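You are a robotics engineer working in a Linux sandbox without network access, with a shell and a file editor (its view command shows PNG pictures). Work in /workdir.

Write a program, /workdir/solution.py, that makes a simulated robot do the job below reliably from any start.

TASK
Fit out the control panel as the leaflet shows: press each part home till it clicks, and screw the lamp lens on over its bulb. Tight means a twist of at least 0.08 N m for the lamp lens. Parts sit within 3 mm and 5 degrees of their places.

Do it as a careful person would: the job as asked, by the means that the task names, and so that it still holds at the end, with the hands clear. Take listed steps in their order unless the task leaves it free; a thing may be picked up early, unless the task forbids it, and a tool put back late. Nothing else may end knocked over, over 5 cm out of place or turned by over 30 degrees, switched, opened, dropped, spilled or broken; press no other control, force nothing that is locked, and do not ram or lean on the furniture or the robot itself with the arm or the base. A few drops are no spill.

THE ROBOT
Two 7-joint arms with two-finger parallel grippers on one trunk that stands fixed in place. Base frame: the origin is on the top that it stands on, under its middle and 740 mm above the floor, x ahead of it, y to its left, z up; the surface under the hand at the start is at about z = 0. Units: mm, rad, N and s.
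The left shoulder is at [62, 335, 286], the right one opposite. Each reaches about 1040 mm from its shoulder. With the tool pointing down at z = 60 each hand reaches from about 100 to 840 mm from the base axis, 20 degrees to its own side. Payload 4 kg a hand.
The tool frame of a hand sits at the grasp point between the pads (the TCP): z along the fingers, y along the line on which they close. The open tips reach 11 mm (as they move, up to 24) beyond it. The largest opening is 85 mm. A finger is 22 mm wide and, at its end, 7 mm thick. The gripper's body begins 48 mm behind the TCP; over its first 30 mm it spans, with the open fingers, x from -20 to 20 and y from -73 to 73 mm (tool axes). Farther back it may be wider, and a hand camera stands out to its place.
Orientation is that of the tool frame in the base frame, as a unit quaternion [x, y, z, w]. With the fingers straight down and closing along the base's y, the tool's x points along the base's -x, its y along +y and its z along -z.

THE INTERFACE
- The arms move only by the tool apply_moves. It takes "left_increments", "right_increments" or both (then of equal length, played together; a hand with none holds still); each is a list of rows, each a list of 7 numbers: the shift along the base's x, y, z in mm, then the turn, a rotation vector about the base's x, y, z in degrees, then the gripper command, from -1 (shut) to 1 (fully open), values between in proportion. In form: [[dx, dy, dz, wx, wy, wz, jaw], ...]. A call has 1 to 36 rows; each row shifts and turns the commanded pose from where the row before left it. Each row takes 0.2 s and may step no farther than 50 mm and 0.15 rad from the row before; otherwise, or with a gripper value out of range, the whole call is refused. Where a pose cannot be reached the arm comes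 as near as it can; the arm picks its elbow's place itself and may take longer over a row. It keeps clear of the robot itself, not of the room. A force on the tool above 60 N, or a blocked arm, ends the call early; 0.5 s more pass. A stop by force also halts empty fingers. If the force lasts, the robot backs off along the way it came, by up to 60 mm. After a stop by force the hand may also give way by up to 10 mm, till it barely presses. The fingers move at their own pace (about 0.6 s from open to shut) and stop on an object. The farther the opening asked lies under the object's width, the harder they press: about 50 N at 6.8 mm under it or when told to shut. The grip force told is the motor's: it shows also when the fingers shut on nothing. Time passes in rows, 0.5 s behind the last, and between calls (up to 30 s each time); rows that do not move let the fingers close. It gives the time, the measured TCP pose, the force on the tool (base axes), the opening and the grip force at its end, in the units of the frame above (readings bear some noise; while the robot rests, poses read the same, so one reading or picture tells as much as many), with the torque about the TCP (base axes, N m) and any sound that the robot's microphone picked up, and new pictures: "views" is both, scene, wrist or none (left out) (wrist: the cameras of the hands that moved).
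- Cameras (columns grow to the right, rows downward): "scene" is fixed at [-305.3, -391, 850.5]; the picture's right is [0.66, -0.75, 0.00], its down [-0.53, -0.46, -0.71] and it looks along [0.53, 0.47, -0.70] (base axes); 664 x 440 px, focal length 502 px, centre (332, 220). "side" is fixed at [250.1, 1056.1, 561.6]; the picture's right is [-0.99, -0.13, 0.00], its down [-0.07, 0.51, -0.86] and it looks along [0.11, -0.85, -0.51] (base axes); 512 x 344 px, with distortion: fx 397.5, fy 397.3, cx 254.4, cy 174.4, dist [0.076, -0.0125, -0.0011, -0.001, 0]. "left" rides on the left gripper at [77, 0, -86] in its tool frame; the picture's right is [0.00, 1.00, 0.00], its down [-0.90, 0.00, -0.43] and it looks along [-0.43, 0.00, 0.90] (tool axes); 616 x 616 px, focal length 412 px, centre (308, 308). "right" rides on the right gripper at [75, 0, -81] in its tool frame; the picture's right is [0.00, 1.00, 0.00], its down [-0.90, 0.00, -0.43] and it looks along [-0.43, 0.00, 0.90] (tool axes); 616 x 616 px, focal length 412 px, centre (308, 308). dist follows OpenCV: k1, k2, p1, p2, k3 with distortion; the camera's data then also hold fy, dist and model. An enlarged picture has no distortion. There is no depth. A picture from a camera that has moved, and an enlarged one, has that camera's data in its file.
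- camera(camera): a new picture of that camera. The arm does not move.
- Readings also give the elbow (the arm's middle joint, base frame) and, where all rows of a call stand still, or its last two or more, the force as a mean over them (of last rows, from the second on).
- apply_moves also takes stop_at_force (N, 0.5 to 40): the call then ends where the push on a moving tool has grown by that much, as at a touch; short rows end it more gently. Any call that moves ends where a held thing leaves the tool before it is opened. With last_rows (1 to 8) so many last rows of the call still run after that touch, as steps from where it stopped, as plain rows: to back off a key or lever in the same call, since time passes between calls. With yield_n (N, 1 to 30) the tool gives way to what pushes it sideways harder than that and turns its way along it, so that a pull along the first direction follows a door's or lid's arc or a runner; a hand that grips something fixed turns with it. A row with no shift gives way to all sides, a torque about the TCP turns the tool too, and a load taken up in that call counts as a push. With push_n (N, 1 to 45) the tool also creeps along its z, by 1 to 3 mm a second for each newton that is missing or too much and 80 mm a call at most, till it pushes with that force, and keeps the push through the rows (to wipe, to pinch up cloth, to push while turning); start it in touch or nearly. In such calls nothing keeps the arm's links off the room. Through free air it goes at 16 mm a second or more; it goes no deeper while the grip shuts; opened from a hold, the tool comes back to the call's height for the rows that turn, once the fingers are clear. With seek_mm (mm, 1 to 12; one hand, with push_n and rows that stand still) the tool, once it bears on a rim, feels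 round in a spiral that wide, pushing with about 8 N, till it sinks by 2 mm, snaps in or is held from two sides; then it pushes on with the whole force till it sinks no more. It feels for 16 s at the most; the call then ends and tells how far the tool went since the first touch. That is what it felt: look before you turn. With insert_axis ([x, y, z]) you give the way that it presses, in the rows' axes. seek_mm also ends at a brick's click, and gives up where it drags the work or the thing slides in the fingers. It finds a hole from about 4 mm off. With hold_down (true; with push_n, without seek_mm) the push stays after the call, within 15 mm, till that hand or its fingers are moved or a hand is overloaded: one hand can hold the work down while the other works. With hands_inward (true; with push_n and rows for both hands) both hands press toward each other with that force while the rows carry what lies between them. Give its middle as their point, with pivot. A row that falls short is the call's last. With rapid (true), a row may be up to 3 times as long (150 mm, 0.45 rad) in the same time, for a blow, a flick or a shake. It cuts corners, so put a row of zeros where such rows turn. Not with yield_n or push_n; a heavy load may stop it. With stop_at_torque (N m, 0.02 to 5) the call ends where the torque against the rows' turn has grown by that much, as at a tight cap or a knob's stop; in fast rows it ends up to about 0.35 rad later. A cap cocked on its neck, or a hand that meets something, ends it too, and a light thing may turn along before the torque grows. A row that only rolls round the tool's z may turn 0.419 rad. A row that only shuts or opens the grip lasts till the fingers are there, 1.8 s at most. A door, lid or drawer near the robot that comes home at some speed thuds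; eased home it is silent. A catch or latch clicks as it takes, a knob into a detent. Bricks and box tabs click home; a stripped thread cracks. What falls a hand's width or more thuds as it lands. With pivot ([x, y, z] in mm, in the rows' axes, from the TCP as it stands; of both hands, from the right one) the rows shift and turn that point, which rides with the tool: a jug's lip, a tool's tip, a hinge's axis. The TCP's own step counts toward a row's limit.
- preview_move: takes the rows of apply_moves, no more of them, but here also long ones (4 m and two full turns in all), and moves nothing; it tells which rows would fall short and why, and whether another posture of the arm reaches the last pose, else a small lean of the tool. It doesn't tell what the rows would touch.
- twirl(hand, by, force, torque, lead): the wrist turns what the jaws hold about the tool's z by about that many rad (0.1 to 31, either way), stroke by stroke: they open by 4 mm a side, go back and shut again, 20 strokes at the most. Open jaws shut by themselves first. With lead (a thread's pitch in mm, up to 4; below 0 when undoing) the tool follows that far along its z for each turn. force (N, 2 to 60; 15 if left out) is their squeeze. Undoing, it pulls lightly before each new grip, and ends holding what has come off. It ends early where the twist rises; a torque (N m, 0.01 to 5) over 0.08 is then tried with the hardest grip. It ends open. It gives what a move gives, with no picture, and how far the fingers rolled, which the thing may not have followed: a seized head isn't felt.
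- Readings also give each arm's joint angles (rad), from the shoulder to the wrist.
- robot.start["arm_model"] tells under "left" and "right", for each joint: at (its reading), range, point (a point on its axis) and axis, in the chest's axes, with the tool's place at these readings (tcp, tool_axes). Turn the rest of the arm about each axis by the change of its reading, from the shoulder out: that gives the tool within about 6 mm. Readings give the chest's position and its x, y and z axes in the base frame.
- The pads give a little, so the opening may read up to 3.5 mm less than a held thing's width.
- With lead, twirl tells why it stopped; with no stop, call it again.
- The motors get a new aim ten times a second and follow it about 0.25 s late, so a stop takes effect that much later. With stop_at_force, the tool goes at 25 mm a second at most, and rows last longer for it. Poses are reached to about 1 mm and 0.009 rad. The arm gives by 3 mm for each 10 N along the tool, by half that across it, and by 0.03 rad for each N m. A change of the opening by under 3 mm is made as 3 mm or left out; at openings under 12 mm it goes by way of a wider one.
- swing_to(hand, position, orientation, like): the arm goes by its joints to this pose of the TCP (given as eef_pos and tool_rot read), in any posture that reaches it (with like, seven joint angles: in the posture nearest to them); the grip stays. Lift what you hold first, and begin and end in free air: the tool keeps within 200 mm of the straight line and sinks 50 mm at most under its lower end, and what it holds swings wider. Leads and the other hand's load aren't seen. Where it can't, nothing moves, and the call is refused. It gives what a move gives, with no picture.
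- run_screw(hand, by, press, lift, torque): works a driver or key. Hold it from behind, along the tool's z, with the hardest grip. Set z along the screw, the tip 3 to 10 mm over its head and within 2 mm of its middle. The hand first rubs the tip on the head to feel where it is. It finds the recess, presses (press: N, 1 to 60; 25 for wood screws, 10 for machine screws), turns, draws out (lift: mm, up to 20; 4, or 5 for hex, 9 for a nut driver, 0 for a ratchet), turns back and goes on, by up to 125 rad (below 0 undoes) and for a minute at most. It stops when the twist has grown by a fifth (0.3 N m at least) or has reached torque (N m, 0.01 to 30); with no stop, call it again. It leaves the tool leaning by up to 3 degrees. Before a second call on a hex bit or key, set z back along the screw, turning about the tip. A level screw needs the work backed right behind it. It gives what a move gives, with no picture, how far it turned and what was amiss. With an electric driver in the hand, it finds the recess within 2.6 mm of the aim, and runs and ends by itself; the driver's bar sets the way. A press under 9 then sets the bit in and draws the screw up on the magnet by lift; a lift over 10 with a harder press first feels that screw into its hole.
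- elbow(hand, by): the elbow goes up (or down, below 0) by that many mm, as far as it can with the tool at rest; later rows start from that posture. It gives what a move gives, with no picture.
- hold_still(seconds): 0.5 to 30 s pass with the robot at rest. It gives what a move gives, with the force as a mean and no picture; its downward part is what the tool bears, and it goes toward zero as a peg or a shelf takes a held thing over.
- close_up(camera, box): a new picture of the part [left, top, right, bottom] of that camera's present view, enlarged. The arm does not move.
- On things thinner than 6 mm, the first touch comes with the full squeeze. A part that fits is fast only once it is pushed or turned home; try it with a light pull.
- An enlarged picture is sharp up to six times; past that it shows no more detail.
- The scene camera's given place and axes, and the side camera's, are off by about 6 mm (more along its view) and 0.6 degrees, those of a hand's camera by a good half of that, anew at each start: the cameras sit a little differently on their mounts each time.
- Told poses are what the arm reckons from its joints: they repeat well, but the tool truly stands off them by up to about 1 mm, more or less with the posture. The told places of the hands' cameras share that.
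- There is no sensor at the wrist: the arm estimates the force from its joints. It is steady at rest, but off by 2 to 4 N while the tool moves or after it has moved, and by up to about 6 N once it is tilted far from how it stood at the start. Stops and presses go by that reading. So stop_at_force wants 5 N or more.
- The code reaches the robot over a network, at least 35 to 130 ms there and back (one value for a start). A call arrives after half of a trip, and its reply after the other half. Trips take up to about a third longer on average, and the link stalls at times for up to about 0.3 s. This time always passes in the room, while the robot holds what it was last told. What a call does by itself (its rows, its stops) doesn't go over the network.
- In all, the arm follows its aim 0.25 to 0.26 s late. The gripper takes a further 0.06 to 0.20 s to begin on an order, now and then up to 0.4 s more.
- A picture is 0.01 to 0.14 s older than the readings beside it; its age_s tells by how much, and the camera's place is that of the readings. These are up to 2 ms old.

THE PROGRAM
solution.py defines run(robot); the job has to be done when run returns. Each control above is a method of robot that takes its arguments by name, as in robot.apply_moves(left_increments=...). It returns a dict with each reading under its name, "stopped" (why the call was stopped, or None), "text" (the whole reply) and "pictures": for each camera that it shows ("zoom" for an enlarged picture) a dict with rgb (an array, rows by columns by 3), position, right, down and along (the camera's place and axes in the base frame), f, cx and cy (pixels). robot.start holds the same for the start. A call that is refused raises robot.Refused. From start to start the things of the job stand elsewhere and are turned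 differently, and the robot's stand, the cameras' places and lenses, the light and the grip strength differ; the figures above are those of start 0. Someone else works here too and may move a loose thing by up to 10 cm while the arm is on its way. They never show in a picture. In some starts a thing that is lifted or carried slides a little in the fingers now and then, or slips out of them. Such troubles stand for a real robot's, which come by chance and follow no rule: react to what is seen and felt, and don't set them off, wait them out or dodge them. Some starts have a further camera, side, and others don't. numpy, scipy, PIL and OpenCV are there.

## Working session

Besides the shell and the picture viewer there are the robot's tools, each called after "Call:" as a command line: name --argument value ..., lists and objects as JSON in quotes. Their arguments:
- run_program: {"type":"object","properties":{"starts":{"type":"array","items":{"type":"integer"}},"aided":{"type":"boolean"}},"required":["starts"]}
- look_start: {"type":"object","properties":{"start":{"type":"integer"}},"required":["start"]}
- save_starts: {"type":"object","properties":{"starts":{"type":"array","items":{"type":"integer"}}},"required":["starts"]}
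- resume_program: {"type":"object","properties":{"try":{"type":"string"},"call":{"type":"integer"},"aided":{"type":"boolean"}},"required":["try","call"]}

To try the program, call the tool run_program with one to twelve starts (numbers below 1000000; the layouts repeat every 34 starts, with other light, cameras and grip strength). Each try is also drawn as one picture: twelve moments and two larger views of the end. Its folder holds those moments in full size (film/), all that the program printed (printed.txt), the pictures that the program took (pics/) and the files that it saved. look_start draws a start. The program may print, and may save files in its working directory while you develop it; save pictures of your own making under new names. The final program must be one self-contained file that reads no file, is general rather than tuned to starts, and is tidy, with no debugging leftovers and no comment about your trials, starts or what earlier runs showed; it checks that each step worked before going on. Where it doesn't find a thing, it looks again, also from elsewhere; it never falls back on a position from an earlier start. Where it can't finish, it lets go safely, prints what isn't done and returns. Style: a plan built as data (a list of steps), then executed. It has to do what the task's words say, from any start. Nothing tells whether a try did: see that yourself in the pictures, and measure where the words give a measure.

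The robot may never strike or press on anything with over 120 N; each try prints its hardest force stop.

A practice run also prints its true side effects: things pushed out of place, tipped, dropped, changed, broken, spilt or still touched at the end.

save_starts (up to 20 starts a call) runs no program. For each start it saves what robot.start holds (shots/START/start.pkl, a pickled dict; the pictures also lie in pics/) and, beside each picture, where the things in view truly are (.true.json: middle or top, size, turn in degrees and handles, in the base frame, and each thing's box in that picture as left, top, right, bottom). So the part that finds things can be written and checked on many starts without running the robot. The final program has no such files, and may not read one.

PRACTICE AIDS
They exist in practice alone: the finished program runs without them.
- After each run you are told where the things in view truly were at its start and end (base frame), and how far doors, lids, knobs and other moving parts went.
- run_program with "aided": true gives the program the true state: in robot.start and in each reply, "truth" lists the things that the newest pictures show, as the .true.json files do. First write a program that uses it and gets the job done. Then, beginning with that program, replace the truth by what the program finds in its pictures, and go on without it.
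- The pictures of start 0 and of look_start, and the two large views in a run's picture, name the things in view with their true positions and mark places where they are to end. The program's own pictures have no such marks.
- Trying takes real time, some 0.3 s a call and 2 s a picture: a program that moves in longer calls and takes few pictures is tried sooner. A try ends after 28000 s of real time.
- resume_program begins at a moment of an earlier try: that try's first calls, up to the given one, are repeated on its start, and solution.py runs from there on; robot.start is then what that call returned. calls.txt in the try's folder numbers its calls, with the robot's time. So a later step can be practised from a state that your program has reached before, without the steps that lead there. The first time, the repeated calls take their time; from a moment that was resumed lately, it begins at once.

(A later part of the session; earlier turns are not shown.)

```bash
cd /workdir; cat > base.py <<'E'
import numpy as np, cv2, math
from scipy.spatial.transform import Rotation as Rot
def unit(v):
    v=np.asarray(v,float); return v/np.linalg.norm(v)
def rot(axis,deg): return Rot.from_rotvec(unit(axis)*math.radians(deg)).as_matrix()
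DOWN=np.diag([-1.,1,-1])
class Bot:
    def __init__(s,robot):
        s.r=robot; s.last=robot.start; s.jaw={'left':1.,'right':1.}
    def pose(s,h): return np.array(s.last[h+'_eef_pos'],float),Rot.from_quat(s.last[h+'_tool_rot']).as_matrix()
    def move(s,h,p,R,jaw=None,step=40,**kw):
        if jaw is not None: s.jaw[h]=jaw
        p0,R0=s.pose(h); d=np.asarray(p,float)-p0; w=Rot.from_matrix(R@R0.T).as_rotvec()
        n=max(1,int(np.ceil(max(np.linalg.norm(d)/step,np.linalg.norm(w)/0.14))))
        rows=[[*map(float,d/n),*map(float,np.degrees(w)/n),s.jaw[h]]]*n
        for i in range(0,n,36):
            s.last=s.r.apply_moves(**{h+'_increments':rows[i:i+36]},**kw)
        return s.last
    def look(s,h,target,dirn,dist,right):
        a=unit(dirn); y=unit(np.array(right)-a*np.dot(a,right)); dn=np.cross(a,y)
        Rc=np.array([y,dn,a]).T
        Ct=np.array([[0,1,0],[-.902,0,-.432],[-.432,0,.902]]).T
        R=Rot.from_matrix(Rc@Ct.T).as_matrix()
        p=np.array(target)-a*dist-R@np.array([76,0,-84])
        return s.move(h,p,R)
E
cat base.py > solution.py; cat >> solution.py <<'E'
def run(robot):
    b=Bot(robot)
    print(robot.start.get('truth'))
    print([x for x in dir(robot) if not x.startswith('_')])
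    b.move('left',[400,550,320],DOWN)
    r=b.look('right',[560,143,133],[0.8,0,-0.6],400,[0,1,0]); print(r['text'])
    robot.camera(camera='right')
    for box in ([60,60,330,330],[290,60,560,330],[60,250,330,520],[290,250,560,520]):
        r=robot.close_up(camera='right',box=box)
    print(r['text']); print({k:v for k,v in r['pictures']['zoom'].items() if k!='rgb'}, r['pictures']['zoom']['rgb'].shape)
    b.move('right',[300,143,330],DOWN)
    r=b.look('right',[330,180,0],[0,0,-1],380,[0,1,0]); print(r['text'])
    robot.camera(camera='right')
    for box in ([100,150,330,380],[290,150,520,380],[100,280,330,510],[290,280,520,510]):
        r=robot.close_up(camera='right',box=box)
    robot.close_up(camera='scene',box=[200,240,420,420])
E
```

```text
(no output)
```

Call:
run_program --starts '[0]' --aided true

```text
start 0: the program ran to its end; ended at 8 s after 15 calls; force stops 0; side effects: none; picture: runs/004_start0/film.png
truly, at the start (base frame, mm): porcelain fuse middle [413.0, 554.0, 12.0], turned 123.0 degrees; porcelain fuse middle [343.0, 365.0, 12.0], turned -103.0 degrees; porcelain fuse middle [103.0, 153.0, 12.0], turned -21.0 degrees; link plug middle [453.0, 594.0, 7.0], turned 174.0 degrees; link plug middle [216.0, 383.0, 7.0], turned -153.0 degrees; blue relay middle [169.0, 120.0, 11.0], turned -109.0 degrees; blue relay middle [163.0, -100.0, 11.0], turned 33.0 degrees; blue relay middle [140.0, 7.0, 11.0], turned -145.0 degrees; brake timer middle [461.0, 53.0, 29.0], turned -4.0 degrees; pilot bulb middle [317.0, -9.0, 7.0], turned -18.0 degrees; lamp lens middle [494.0, 404.0, 15.0], turned -157.0 degrees; green button head middle [209.0, -39.0, 8.0], turned 46.0 degrees; black button head middle [111.0, -223.0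, 8.0], turned -9.0 degrees; red button head middle [301.0, -313.0, 12.0], turned -109.0 degrees; fuse holder middle [285.0, 490.0, 9.0], turned -90.0 degrees; leaflet middle [581.0, 143.0, 133.0], turned -90.0 degrees
truly, at the end (base frame, mm): porcelain fuse middle [413.0, 554.0, 12.0], turned 123.0 degrees; porcelain fuse middle [343.0, 365.0, 12.0], turned -103.0 degrees; porcelain fuse middle [103.0, 153.0, 12.0], turned -21.0 degrees; link plug middle [453.0, 594.0, 7.0], turned 174.0 degrees; link plug middle [216.0, 383.0, 7.0], turned -153.0 degrees; blue relay middle [169.0, 120.0, 11.0], turned -109.0 degrees; blue relay middle [163.0, -100.0, 11.0], turned 33.0 degrees; blue relay middle [140.0, 7.0, 11.0], turned -145.0 degrees; brake timer middle [461.0, 53.0, 29.0], turned -4.0 degrees; pilot bulb middle [317.0, -9.0, 7.0], turned -18.0 degrees; lamp lens middle [494.0, 404.0, 15.0], turned -157.0 degrees; green button head middle [209.0, -39.0, 8.0], turned 46.0 degrees; black button head middle [111.0, -223.0, 8.0], turned -9.0 degrees; red button head middle [301.0, -313.0, 12.0], turned -109.0 degrees; leaflet middle [581.0, 143.0, 133.0], turned -90.0 degrees; fuse holder middle [285.0, 490.0, 9.0], turned -90.0 degrees
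, 8.0], 'size': [27.0, 27.0, 16.0], 'yaw': 46.0, 'tilt': 0, 'foot_top_z': [0.0, 17.0]}, {'name': 'black button head', 'centre': [111.0, -223.0, 8.0], 'size': [27.0, 27.0, 16.0], 'yaw': -9.0, 'tilt': 0, 'foot_top_z': [0.0, 17.0]}, {'name': 'red button head', 'centre': [301.0, -313.0, 12.0], 'size': [40.0, 40.0, 24.0], 'yaw': -109.0, 'tilt': 0, 'foot_top_z': [0.0, 25.0]}, {'name': 'fuse holder', 'centre': [285.0, 490.0, 9.0], 'size': [160.0, 140.0, 18.0], 'yaw': -90.0, 'tilt': 0, 'foot_top_z': [0.0, 18.0]}, {'name': 'leaflet', 'centre': [581.0, 143.0, 133.0], 'size': [420.0, 193.0, 265.0], 'yaw': -90.0, 'tilt': 0, 'foot_top_z': [0.0, 265.0]}]
['Refused', 'start']
clock: 3.4
left_eef_pos: [400.3, 549.2, 320.0]
left_tool_rot: [0.001, 1.0, 0.0, 0.001]
left_force: [0.2, 0.1, -0.4]
left_ft_torque: [-0.02, -0.09, -0.05]
left_grip_width: 85.1
left_finger_force: 0.1
left_joint angles: [0.079, 0.288, 0.878, 1.571, -0.225, 1.388, -2.321]
left_elbow: [184.0, 327.8, 687.9]
right_eef_pos: [347.4, 143.1, 334.3]
right_tool_rot: [0.001, 0.972, -0.001, 0.237]
right_force: [1.0, 1.1, -0.9]
right_ft_torque: [-0.18, 0.13, -0.32]
right_grip_width: 85.1
right_finger_force: 0.1
right_joint angles: [1.349, 0.456, 0.127, 1.29, 0.417, 1.264, 1.799]
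right_elbow: [106.1, -149.9, 663.0]
right joints allow a turn about the tool's z of: [5.411, -1.396]
chest position: [0.0, 0.0, 285.9]
chest axes: [[1.0, 0.0, 0.0], [0.0, 1.0, 0.0], [0.0, 0.0, 1.0]]
2.28 times; it has an f, cx and cy of its own
{'position': array([242.3, 142.8, 371.6]), 'right': array([ 0.001 ,  1.    , -0.0028]), 'down': array([0.5995, 0.0017, 0.8004]), 'along': array([ 0.8004, -0.0025, -0.5995]), 'f': 941.0, 'cx': 41.1, 'cy': 132.3, 'age_s': 0.023} (616, 616, 3)
clock: 6.9
left_eef_pos: [400.3, 549.0, 320.1]
left_tool_rot: [0.001, 1.0, 0.0, 0.002]
left_force: [0.2, 0.0, -0.5]
left_ft_torque: [-0.01, -0.09, -0.03]
left_grip_width: 85.1
left_finger_force: 0.2
left_joint angles: [0.079, 0.286, 0.878, 1.573, -0.225, 1.386, -2.321]
left_elbow: [184.0, 327.8, 687.9]
right_eef_pos: [362.5, 179.2, 272.4]
right_tool_rot: [-0.003, 0.975, 0.001, -0.223]
right_force: [-0.8, 0.1, -1.1]
right_ft_torque: [0.35, -0.06, -0.13]
right_grip_width: 85.1
right_finger_force: 0.0
right_joint angles: [0.843, 1.03, -0.093, 0.391, -0.295, 1.991, 2.161]
right_elbow: [304.2, -65.0, 503.0]
right joints allow a turn about the tool's z of: [5.236, -0.873]
chest position: [0.0, 0.0, 285.9]
chest axes: [[1.0, 0.0, 0.0], [0.0, 1.0, 0.0], [0.0, 0.0, 1.0]]
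```

```bash
cd /workdir; ls runs/004_start0 runs/004_start0/pics; cat runs/004_start0/calls.txt; python3 -c "
import cv2,glob,numpy as np
fs=sorted(glob.glob('runs/004_start0/pics/*zoom*.png'));print(fs)
im=[cv2.imread(f) for f in fs]
def q(a): return np.vstack([np.hstack(a[:2]),np.hstack(a[2:4])])[::-1,::-1]
cv2.imwrite('pics/leaf.png',q(im[:4]))
"
```

```text
runs/004_start0:
calls.txt
film
film.png
pics
printed.txt
solution.py

runs/004_start0/pics:
000_left.json
000_left.png
000_right.json
000_right.png
000_scene.json
000_scene.png
000_side.json
000_side.png
003_right.json
003_right.png
004_zoom.json
004_zoom.png
005_zoom.json
005_zoom.png
006_zoom.json
006_zoom.png
007_zoom.json
007_zoom.png
011_right.json
011_right.png
012_zoom.json
012_zoom.png
013_zoom.json
013_zoom.png
014_zoom.json
014_zoom.png
015_zoom.json
015_zoom.png
016_zoom.json
016_zoom.png
1 2.0 s apply_moves
2 3.4 s apply_moves
3 3.5 s camera
4 3.6 s close_up
5 3.7 s close_up
6 3.9 s close_up
7 4.0 s close_up
8 5.4 s apply_moves
9 6.9 s apply_moves
10 7.0 s camera
11 7.1 s close_up
12 7.2 s close_up
13 7.4 s close_up
14 7.5 s close_up
15 7.6 s close_up
['runs/004_start0/pics/004_zoom.png', 'runs/004_start0/pics/005_zoom.png', 'runs/004_start0/pics/006_zoom.png', 'runs/004_start0/pics/007_zoom.png', 'runs/004_start0/pics/012_zoom.png', 'runs/004_start0/pics/013_zoom.png', 'runs/004_start0/pics/014_zoom.png', 'runs/004_start0/pics/015_zoom.png', 'runs/004_start0/pics/016_zoom.png']
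```

View /workdir/pics/leaf.png

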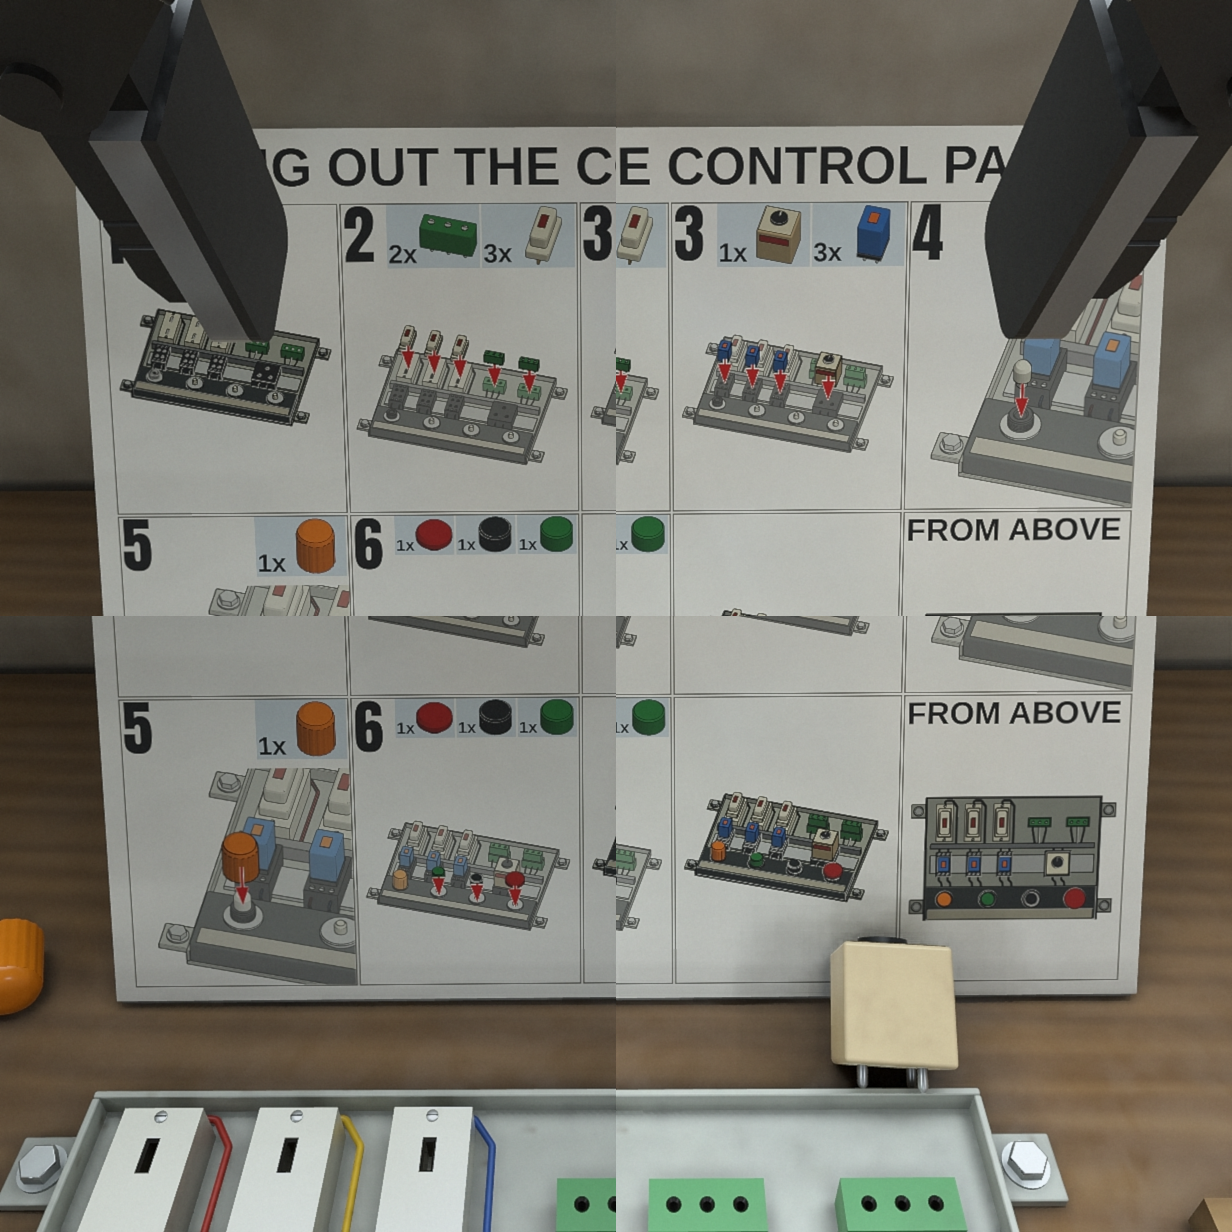

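```bash
cd /workdir; python3 -c "
import cv2,glob,numpy as np
fs=sorted(glob.glob('runs/004_start0/pics/*zoom*.png'))
im=[cv2.imread(f) for f in fs]
def q(a): return np.vstack([np.hstack(a[:2]),np.hstack(a[2:4])])[::-1,::-1]
cv2.imwrite('pics/panel.png',q(im[4:8]))
"
```

```text
(no output)
```

View /workdir/pics/panel.png

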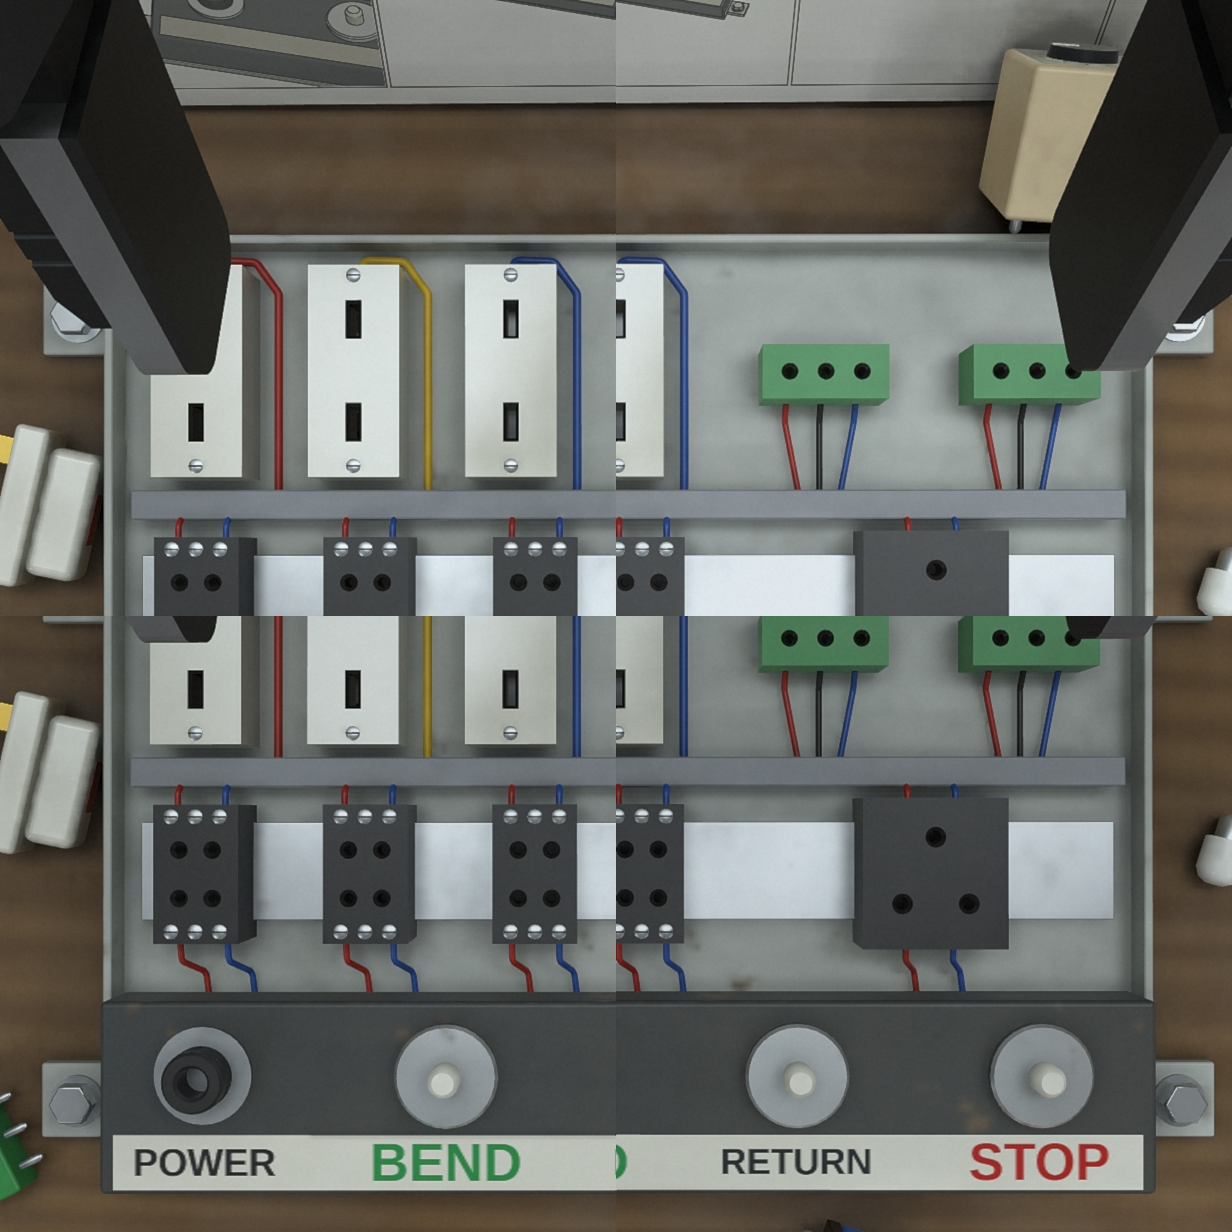

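View /workdir/runs/004_start0/pics/016_zoom.png

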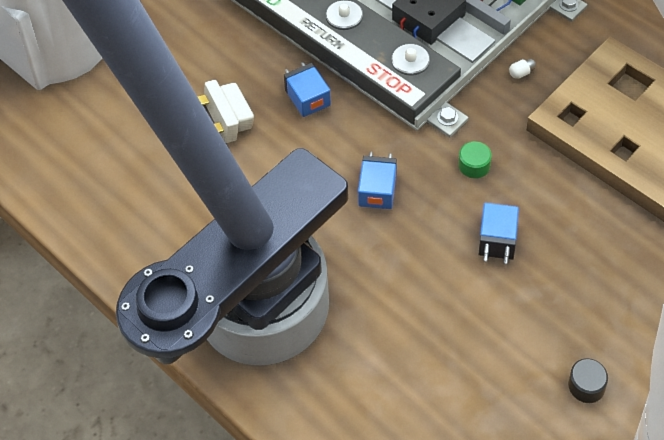

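View /workdir/runs/004_start0/film.png

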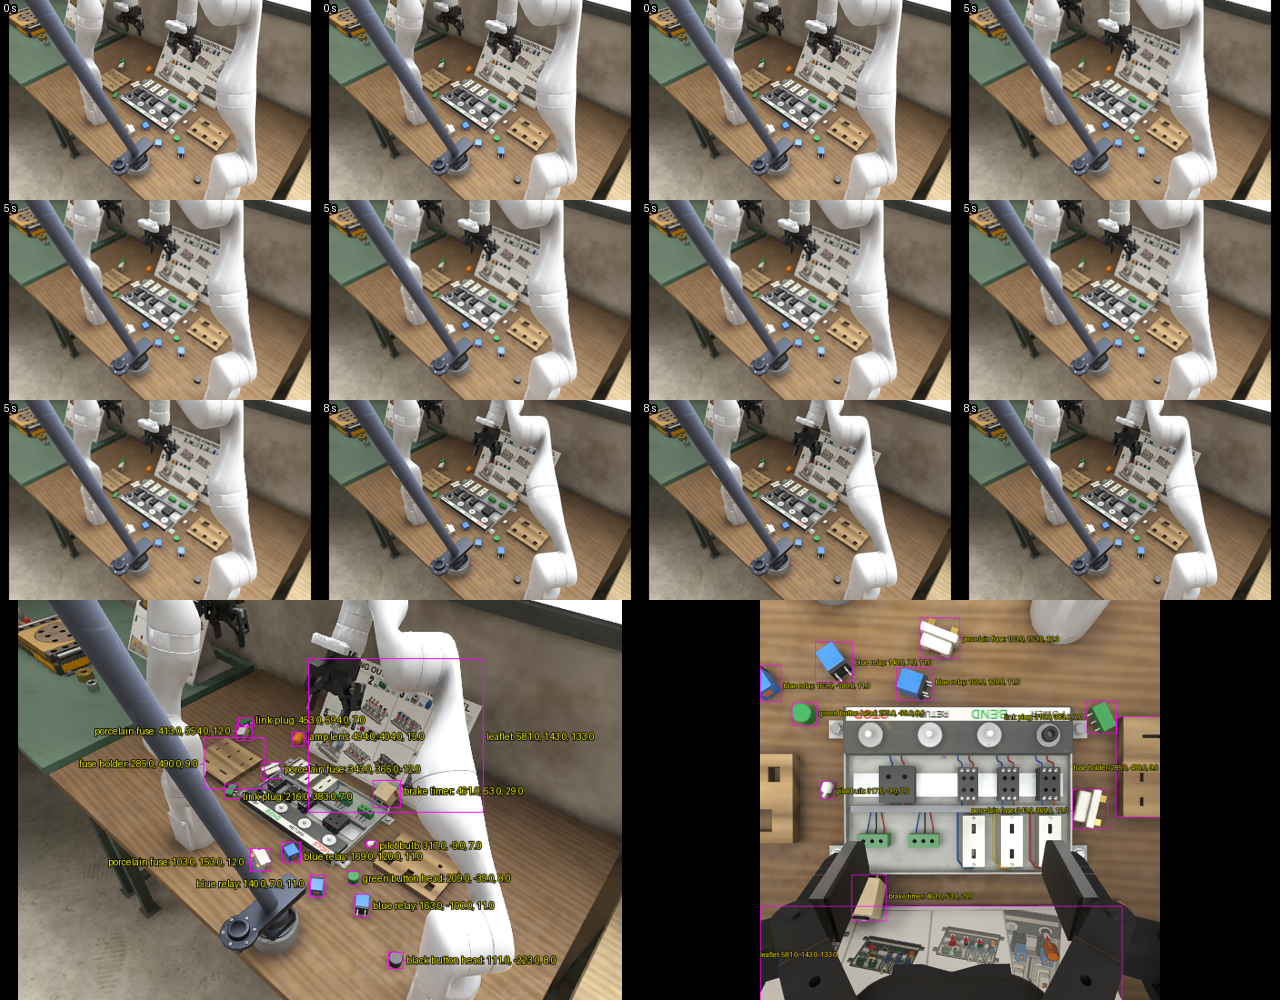

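```bash
cd /workdir; cat > mosaic.py <<'E'
import pickle,cv2,numpy as np,sys
def ortho(pic,x0,x1,y0,y1,s,z=10):
    W=int((y1-y0)*s);H=int((x1-x0)*s)
    Y,X=np.meshgrid(y1-(np.arange(W)+.5)/s,x1-(np.arange(H)+.5)/s)
    P=np.stack([X,Y,np.full_like(X,z)],-1)-pic['position']
    d=P@pic['along'];u=P@pic['right']/d*pic['f']+pic['cx']-.5;v=P@pic['down']/d*pic['f']+pic['cy']-.5
    return cv2.remap(pic['rgb'],u.astype('f'),v.astype('f'),cv2.INTER_LINEAR)
if __name__=='__main__':
  for k,rng in enumerate([range(1,17),range(17,34)]):
    T=[]
    for s in list(rng)[:16]:
        d=pickle.load(open(f'shots/{s}/start.pkl','rb'))['pictures']
        a=np.hstack([d['left']['rgb'][:400][::-1,::-1],d['right']['rgb'][:400][::-1,::-1]])
        a=cv2.resize(a,None,fx=.55,fy=.55,interpolation=cv2.INTER_AREA).copy()
        cv2.putText(a,str(s),(5,20),0,.7,(255,0,255),2);T.append(a)
    cv2.imwrite(f'pics/m{k}.png',np.vstack([np.hstack(T[i:i+2]) for i in range(0,16,2)])[...,::-1])
E
python3 mosaic.py
```

```text
(no output)
```

View /workdir/pics/m0.png

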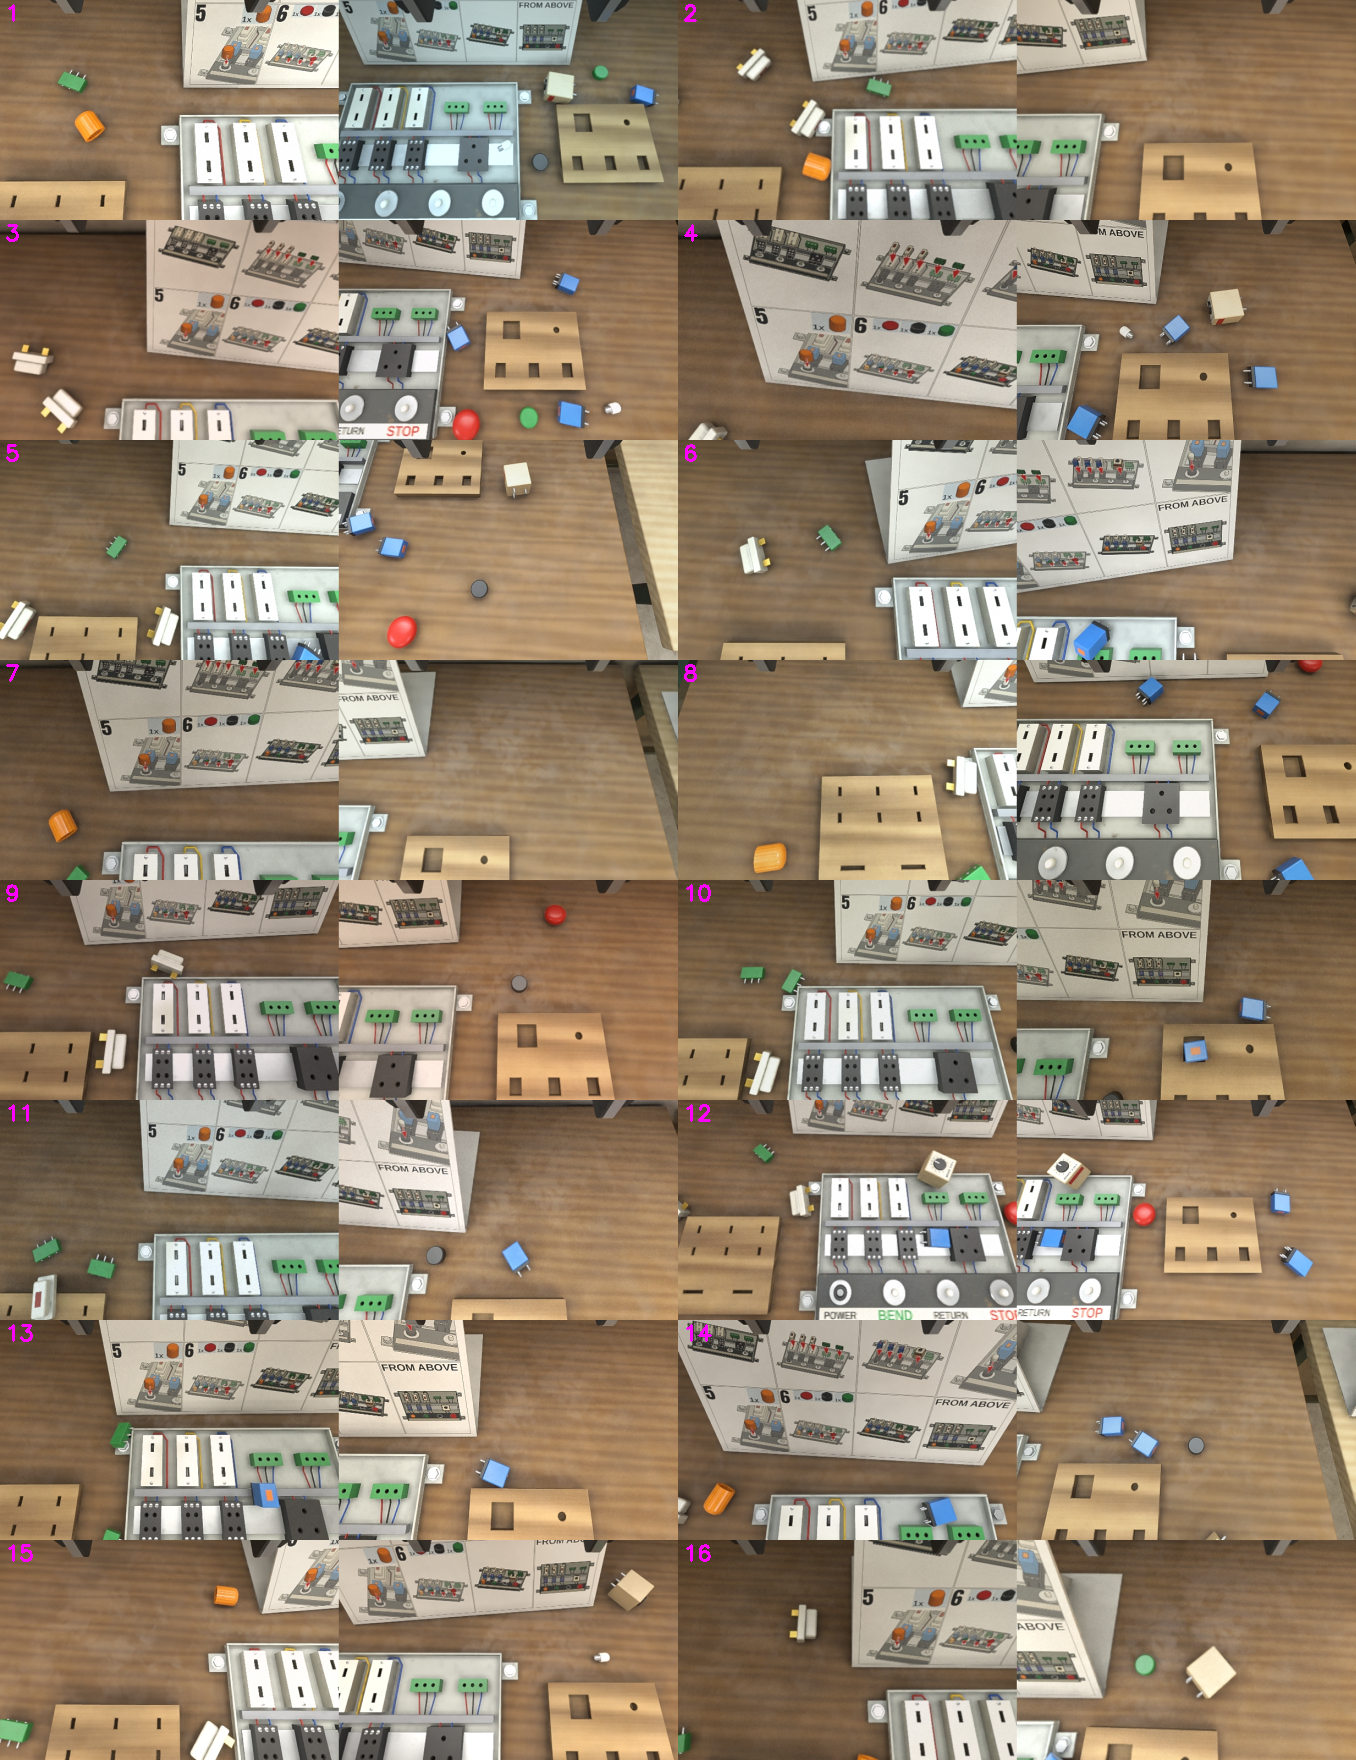

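```bash
cd /workdir; python3 - <<'E'
import pickle,numpy as np
from scipy.spatial.transform import Rotation as Rot
np.set_printoptions(precision=3,suppress=True,linewidth=200)
for s in list(range(0,36,2))+[68,69]:
    d=pickle.load(open(f'shots/{s}/start.pkl','rb'))
    o=[]
    for h in ('left','right'):
        p=d['pictures'][h];R=Rot.from_quat(d[h+'_tool_rot']).as_matrix()
        o.append(f"{p['rgb'].shape[:2]} f{p['f']} c{p['cx']},{p['cy']} {p.get('dist')} {np.round(R.T@(p['position']-d[h+'_eef_pos']),1)} {R.T@p['along']}")
    print(s,*o,d['arm_model']['left']['point'][0],d['chest position'])
E
cat base.py > solution.py; cat >> solution.py <<'E'
import pickle
LOG=[]
def zoom(robot,b,h,pt,half):
    p=b.pic
    q=np.array(pt,float)-p['position'];d=q@p['along'];u=q@p['right']/d*p['f']+p['cx'];v=q@p['down']/d*p['f']+p['cy'];r=max(half/d*p['f'],52)
    z=robot.close_up(camera=h,box=[int(max(u-r,0)),int(max(v-r,0)),int(min(u+r,616)),int(min(v+r,616))])['pictures']['zoom']
    LOG.append(dict(z,hand=h,pose=b.pose(h),pt=pt,tag=b.tag))
def view(robot,b,h,pt,az,tilt,dist):
    R=rot([0,0,1],az)
    a=R@np.array([math.sin(math.radians(tilt)),0,-math.cos(math.radians(tilt))])
    dn=np.cross(a,R[:,1])
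    b.look(h,np.array(pt)+dn*dist*.2,a,dist,R[:,1])
    b.last=robot.hold_still(seconds=.5)
    b.pic=robot.camera(camera=h)['pictures'][h]
def run(robot):
    b=Bot(robot)
    b.move('left',[400,620,320],DOWN)
    for az,t,dist in [(0,15,330),(0,45,330),(50,35,330),(100,35,330),(-40,30,330),(60,10,400)]:
        b.tag='panel'
        view(robot,b,'right',[320,180,20],az,t,dist)
        zoom(robot,b,'right',[320,180,20],175)
        zoom(robot,b,'right',[300,260,20],85)
        zoom(robot,b,'right',[300,100,20],85)
        if (az,t) in [(0,15),(50,35),(100,35),(0,45)]:
            b.tag='fuse';zoom(robot,b,'right',[343,365,12],40)
            b.tag='bulb';zoom(robot,b,'right',[317,-9,7],20)
            b.tag='relay';zoom(robot,b,'right',[169,120,11],35)
            b.tag='plug';zoom(robot,b,'right',[216,383,7],30)
    pickle.dump(LOG,open('log.pkl','wb'))
E
```

```text
0 (616, 616) f412.5 c308.0,308.0 None [ 76.8   1.2 -85.3] [-0.432 -0.001  0.902] (616, 616) f412.5 c308.0,308.0 None [ 74.9  -1.1 -82.1] [-0.431 -0.001  0.902] [60.0, 330.0, -128.3] [0.0, 0.0, 285.9]
2 (616, 616) f412.5 c308.0,308.0 None [ 76.5   1.3 -85.3] [-0.43   0.     0.903] (616, 616) f412.5 c308.0,308.0 None [ 77.1  -0.9 -87.1] [-0.429  0.001  0.903] [60.0, 330.0, -128.3] [0.2, 0.0, 285.8]
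4 (616, 616) f412.5 c308.0,308.0 None [ 76.7   1.5 -85.6] [-0.43  -0.     0.903] (616, 616) f412.5 c308.0,308.0 None [ 77.   -1.1 -86.7] [-0.43   0.     0.903] [60.0, 330.0, -128.3] [0.0, 0.0, 285.7]
6 (616, 616) f412.5 c308.0,308.0 None [ 76.5   1.3 -85.3] [-0.43  -0.001  0.903] (616, 616) f412.5 c308.0,308.0 None [ 77.2  -0.7 -86.8] [-0.43   0.001  0.903] [60.0, 330.0, -128.3] [0.0, -0.1, 285.7]
8 (616, 616) f412.5 c308.0,308.0 None [ 76.7   1.4 -85.3] [-0.431 -0.     0.902] (616, 616) f412.5 c308.0,308.0 None [ 76.9  -0.9 -86.7] [-0.43   0.     0.903] [60.0, 330.0, -128.3] [-0.1, 0.1, 285.7]
10 (616, 616) f412.5 c308.0,308.0 None [ 76.6   1.2 -85.2] [-0.43   0.001  0.903] (616, 616) f412.5 c308.0,308.0 None [ 76.9  -1.  -86.8] [-0.429  0.001  0.903] [60.0, 330.0, -128.3] [-0.0, 0.0, 285.9]
12 (616, 616) f412.5 c308.0,308.0 None [ 76.4   1.1 -85.4] [-0.429  0.001  0.903] (616, 616) f412.5 c308.0,308.0 None [ 77.1  -1.  -86.8] [-0.43   0.     0.903] [60.0, 330.0, -128.3] [-0.0, 0.1, 286.0]
14 (616, 616) f412.5 c308.0,308.0 None [ 76.3   1.3 -84.2] [-0.433 -0.003  0.901] (616, 616) f412.5 c308.0,308.0 None [ 77.2  -0.9 -86.8] [-0.432 -0.002  0.902] [60.0, 330.0, -128.3] [-0.2, 0.2, 286.0]
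16 (616, 616) f412.5 c308.0,308.0 None [ 76.7   1.1 -85.1] [-0.431  0.001  0.902] (616, 616) f412.5 c308.0,308.0 None [ 77.2  -0.7 -86.7] [-0.431 -0.     0.902] [60.0, 330.0, -128.3] [0.1, 0.0, 285.7]
18 (616, 616) f412.5 c308.0,308.0 None [ 76.7   1.3 -85.1] [-0.43  -0.002  0.903] (616, 616) f412.5 c308.0,308.0 None [ 77.2  -0.7 -86.8] [-0.432 -0.002  0.902] [60.0, 330.0, -128.3] [-0.1, -0.0, 285.9]
20 (616, 616) f412.5 c308.0,308.0 None [ 76.6   1.3 -85.2] [-0.43   0.001  0.903] (616, 616) f412.5 c308.0,308.0 None [ 77.   -0.8 -86.8] [-0.43   0.     0.903] [60.0, 330.0, -128.3] [0.1, -0.0, 285.8]
22 (616, 616) f412.5 c308.0,308.0 None [ 76.7   1.1 -85.3] [-0.43  -0.001  0.903] (616, 616) f412.5 c308.0,308.0 None [ 77.2  -0.9 -86.7] [-0.431 -0.001  0.902] [60.0, 330.0, -128.3] [0.1, 0.2, 285.8]
24 (616, 616) f412.5 c308.0,308.0 None [ 76.9   1.4 -85.2] [-0.429  0.     0.903] (616, 616) f412.5 c308.0,308.0 None [ 77.   -1.1 -86.7] [-0.429  0.001  0.903] [60.0, 330.0, -128.3] [0.0, -0.1, 285.7]
26 (616, 616) f412.5 c308.0,308.0 None [ 76.7   1.2 -85.2] [-0.43   0.001  0.903] (616, 616) f412.5 c308.0,308.0 None [ 77.1  -1.  -86.7] [-0.431  0.001  0.902] [60.0, 330.0, -128.3] [0.1, 0.2, 285.8]
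28 (616, 616) f412.5 c308.0,308.0 None [ 76.7   1.3 -85. ] [-0.429 -0.001  0.903] (616, 616) f412.5 c308.0,308.0 None [ 76.8  -1.1 -87. ] [-0.43   0.     0.903] [60.0, 330.0, -128.3] [-0.1, -0.1, 286.1]
30 (616, 616) f412.5 c308.0,308.0 None [ 76.4   1.3 -85.3] [-0.431 -0.001  0.902] (616, 616) f412.5 c308.0,308.0 None [ 77.3  -1.2 -86.7] [-0.43  -0.001  0.903] [60.0, 330.0, -128.3] [-0.1, 0.0, 285.9]
32 (616, 616) f412.5 c308.0,308.0 None [ 76.7   1.3 -85.3] [-0.429  0.001  0.903] (616, 616) f412.5 c308.0,308.0 None [ 77.   -1.  -86.7] [-0.429  0.001  0.903] [60.0, 330.0, -128.3] [-0.1, 0.1, 285.8]
34 (616, 616) f412.5 c308.0,308.0 None [ 76.8   1.3 -85.2] [-0.43  -0.     0.903] (616, 616) f412.5 c308.0,308.0 None [ 77.   -0.9 -86.8] [-0.43  -0.     0.903] [60.0, 330.0, -128.3] [-0.0, 0.1, 285.7]
68 (616, 616) f412.5 c308.0,308.0 None [ 76.8   1.2 -85. ] [-0.431 -0.     0.902] (616, 616) f412.5 c308.0,308.0 None [ 76.8  -1.  -86.8] [-0.43  -0.001  0.903] [60.0, 330.0, -128.3] [-0.0, -0.1, 285.9]
69 (616, 616) f412.5 c308.0,308.0 None [ 76.6   1.  -85.1] [-0.43   0.001  0.903] (616, 616) f412.5 c308.0,308.0 None [ 77.3  -0.7 -86.7] [-0.431  0.     0.903] [60.0, 330.0, -128.3] [-0.1, 0.1, 285.8]
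```

Call:
run_program --starts '[0]'

```text
start 0: the program crashed; ended at 18 s after 39 calls; force stops 0; side effects: none; picture: runs/005_start0/film.png
truly, at the start (base frame, mm): porcelain fuse middle [413.0, 554.0, 12.0], turned 123.0 degrees; porcelain fuse middle [343.0, 365.0, 12.0], turned -103.0 degrees; porcelain fuse middle [103.0, 153.0, 12.0], turned -21.0 degrees; link plug middle [453.0, 594.0, 7.0], turned 174.0 degrees; link plug middle [216.0, 383.0, 7.0], turned -153.0 degrees; blue relay middle [169.0, 120.0, 11.0], turned -109.0 degrees; blue relay middle [163.0, -100.0, 11.0], turned 33.0 degrees; blue relay middle [140.0, 7.0, 11.0], turned -145.0 degrees; brake timer middle [461.0, 53.0, 29.0], turned -4.0 degrees; pilot bulb middle [317.0, -9.0, 7.0], turned -18.0 degrees; lamp lens middle [494.0, 404.0, 15.0], turned -157.0 degrees; green button head middle [209.0, -39.0, 8.0], turned 46.0 degrees; black button head middle [111.0, -223.0, 8.0], turned -9.0 degrees; red button head middle [301.0, -313.0, 12.0], turned -109.0 degrees; fuse holder middle [285.0, 490.0, 9.0], turned -90.0 degrees; leaflet middle [581.0, 143.0, 133.0], turned -90.0 degrees
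truly, at the end (base frame, mm): porcelain fuse middle [413.0, 554.0, 12.0], turned 123.0 degrees; porcelain fuse middle [343.0, 365.0, 12.0], turned -103.0 degrees; porcelain fuse middle [103.0, 153.0, 12.0], turned -21.0 degrees; link plug middle [453.0, 594.0, 7.0], turned 174.0 degrees; link plug middle [216.0, 383.0, 7.0], turned -153.0 degrees; blue relay middle [169.0, 120.0, 11.0], turned -109.0 degrees; blue relay middle [163.0, -100.0, 11.0], turned 33.0 degrees; blue relay middle [140.0, 7.0, 11.0], turned -145.0 degrees; brake timer middle [461.0, 53.0, 29.0], turned -4.0 degrees; pilot bulb middle [317.0, -9.0, 7.0], turned -18.0 degrees; lamp lens middle [494.0, 404.0, 15.0], turned -157.0 degrees; green button head middle [209.0, -39.0, 8.0], turned 46.0 degrees; black button head middle [111.0, -223.0, 8.0], turned -9.0 degrees; red button head middle [301.0, -313.0, 12.0], turned -109.0 degrees; leaflet middle [581.0, 143.0, 133.0], turned -90.0 degrees; fuse holder middle [285.0, 490.0, 9.0], turned -90.0 degrees
Traceback (most recent call last):
  File "solution.py", line 51, in run
    b.tag='bulb';zoom(robot,b,'right',[317,-9,7],20)
                 ~~~~^^^^^^^^^^^^^^^^^^^^^^^^^^^^^^^
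  File "solution.py", line 31, in zoom
    z=robot.close_up(camera=h,box=[int(max(u-r,0)),int(max(v-r,0)),int(min(u+r,616)),int(min(v+r,616))])['pictures']['zoom']
      ~~~~~~~~~~~~~~^^^^^^^^^^^^^^^^^^^^^^^^^^^^^^^^^^^^^^^^^^^^^^^^^^^^^^^^^^^^^^^^^^^^^^^^^^^^^^^^^^^^
Refused: -39 is not a number from 0 to 616
```

```bash
cd /workdir; ls runs; ls runs/*5_start0
```

```text
002_start1
004_start0
005_start0
calls.txt
film
film.png
pics
printed.txt
solution.py
```

```bash
cd /workdir; python3 - <<'E'
s=open('solution.py').read()
s=s.replace("    z=robot.close_up","    if not(0<u<616 and 0<v<616): return\n    r=int(min(r,308));u=int(np.clip(u,r,616-r));v=int(np.clip(v,r,616-r))\n    z=robot.close_up")
open('solution.py','w').write(s)
E
```

```text
(no output)
```

Call:
run_program --starts '[0]' --aided true

```text
start 0: the program ran to its end; ended at 29 s after 49 calls; force stops 0; side effects: none; picture: runs/006_start0/film.png
truly, at the start (base frame, mm): porcelain fuse middle [413.0, 554.0, 12.0], turned 123.0 degrees; porcelain fuse middle [343.0, 365.0, 12.0], turned -103.0 degrees; porcelain fuse middle [103.0, 153.0, 12.0], turned -21.0 degrees; link plug middle [453.0, 594.0, 7.0], turned 174.0 degrees; link plug middle [216.0, 383.0, 7.0], turned -153.0 degrees; blue relay middle [169.0, 120.0, 11.0], turned -109.0 degrees; blue relay middle [163.0, -100.0, 11.0], turned 33.0 degrees; blue relay middle [140.0, 7.0, 11.0], turned -145.0 degrees; brake timer middle [461.0, 53.0, 29.0], turned -4.0 degrees; pilot bulb middle [317.0, -9.0, 7.0], turned -18.0 degrees; lamp lens middle [494.0, 404.0, 15.0], turned -157.0 degrees; green button head middle [209.0, -39.0, 8.0], turned 46.0 degrees; black button head middle [111.0, -223.0,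 8.0], turned -9.0 degrees; red button head middle [301.0, -313.0, 12.0], turned -109.0 degrees; fuse holder middle [285.0, 490.0, 9.0], turned -90.0 degrees; leaflet middle [581.0, 143.0, 133.0], turned -90.0 degrees
truly, at the end (base frame, mm): porcelain fuse middle [413.0, 554.0, 12.0], turned 123.0 degrees; porcelain fuse middle [343.0, 365.0, 12.0], turned -103.0 degrees; porcelain fuse middle [103.0, 153.0, 12.0], turned -21.0 degrees; link plug middle [453.0, 594.0, 7.0], turned 174.0 degrees; link plug middle [216.0, 383.0, 7.0], turned -153.0 degrees; blue relay middle [169.0, 120.0, 11.0], turned -109.0 degrees; blue relay middle [163.0, -100.0, 11.0], turned 33.0 degrees; blue relay middle [140.0, 7.0, 11.0], turned -145.0 degrees; brake timer middle [461.0, 53.0, 29.0], turned -4.0 degrees; pilot bulb middle [317.0, -9.0, 7.0], turned -18.0 degrees; lamp lens middle [494.0, 404.0, 15.0], turned -157.0 degrees; green button head middle [209.0, -39.0, 8.0], turned 46.0 degrees; black button head middle [111.0, -223.0, 8.0], turned -9.0 degrees; red button head middle [301.0, -313.0, 12.0], turned -109.0 degrees; leaflet middle [581.0, 143.0, 133.0], turned -90.0 degrees; fuse holder middle [285.0, 490.0, 9.0], turned -90.0 degrees
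```

```bash
cd /workdir; ls runs/006_start0; python3 - <<'E'
import pickle,cv2,numpy as np
L=pickle.load(open('runs/006_start0/log.pkl','rb'))
print([(i,l['tag'],round(l['f'])) for i,l in enumerate(L)])
T=[cv2.resize(l['rgb'],(350,350),interpolation=cv2.INTER_AREA) for t in ('fuse','bulb','relay','plug') for l in L if l['tag']==t]
while len(T)%4: T.append(T[0]*0)
cv2.imwrite('pics/a.png',np.vstack([np.hstack(T[i:i+4]) for i in range(0,len(T),4)])[...,::-1])
E
```

```text
calls.txt
film
film.png
log.pkl
pics
printed.txt
solution.py
[(0, 'panel', 577), (1, 'panel', 1176), (2, 'panel', 1176), (3, 'fuse', 2443), (4, 'bulb', 2443), (5, 'relay', 2443), (6, 'plug', 2443), (7, 'panel', 577), (8, 'panel', 1144), (9, 'panel', 1144), (10, 'fuse', 2443), (11, 'bulb', 2443), (12, 'panel', 580), (13, 'panel', 1296), (14, 'panel', 1041), (15, 'fuse', 2443), (16, 'relay', 2268), (17, 'plug', 2443), (18, 'panel', 577), (19, 'panel', 1366), (20, 'panel', 1033), (21, 'fuse', 2443), (22, 'relay', 2443), (23, 'plug', 2443), (24, 'panel', 577), (25, 'panel', 1068), (26, 'panel', 1258), (27, 'panel', 648), (28, 'panel', 1323), (29, 'panel', 1310)]
```

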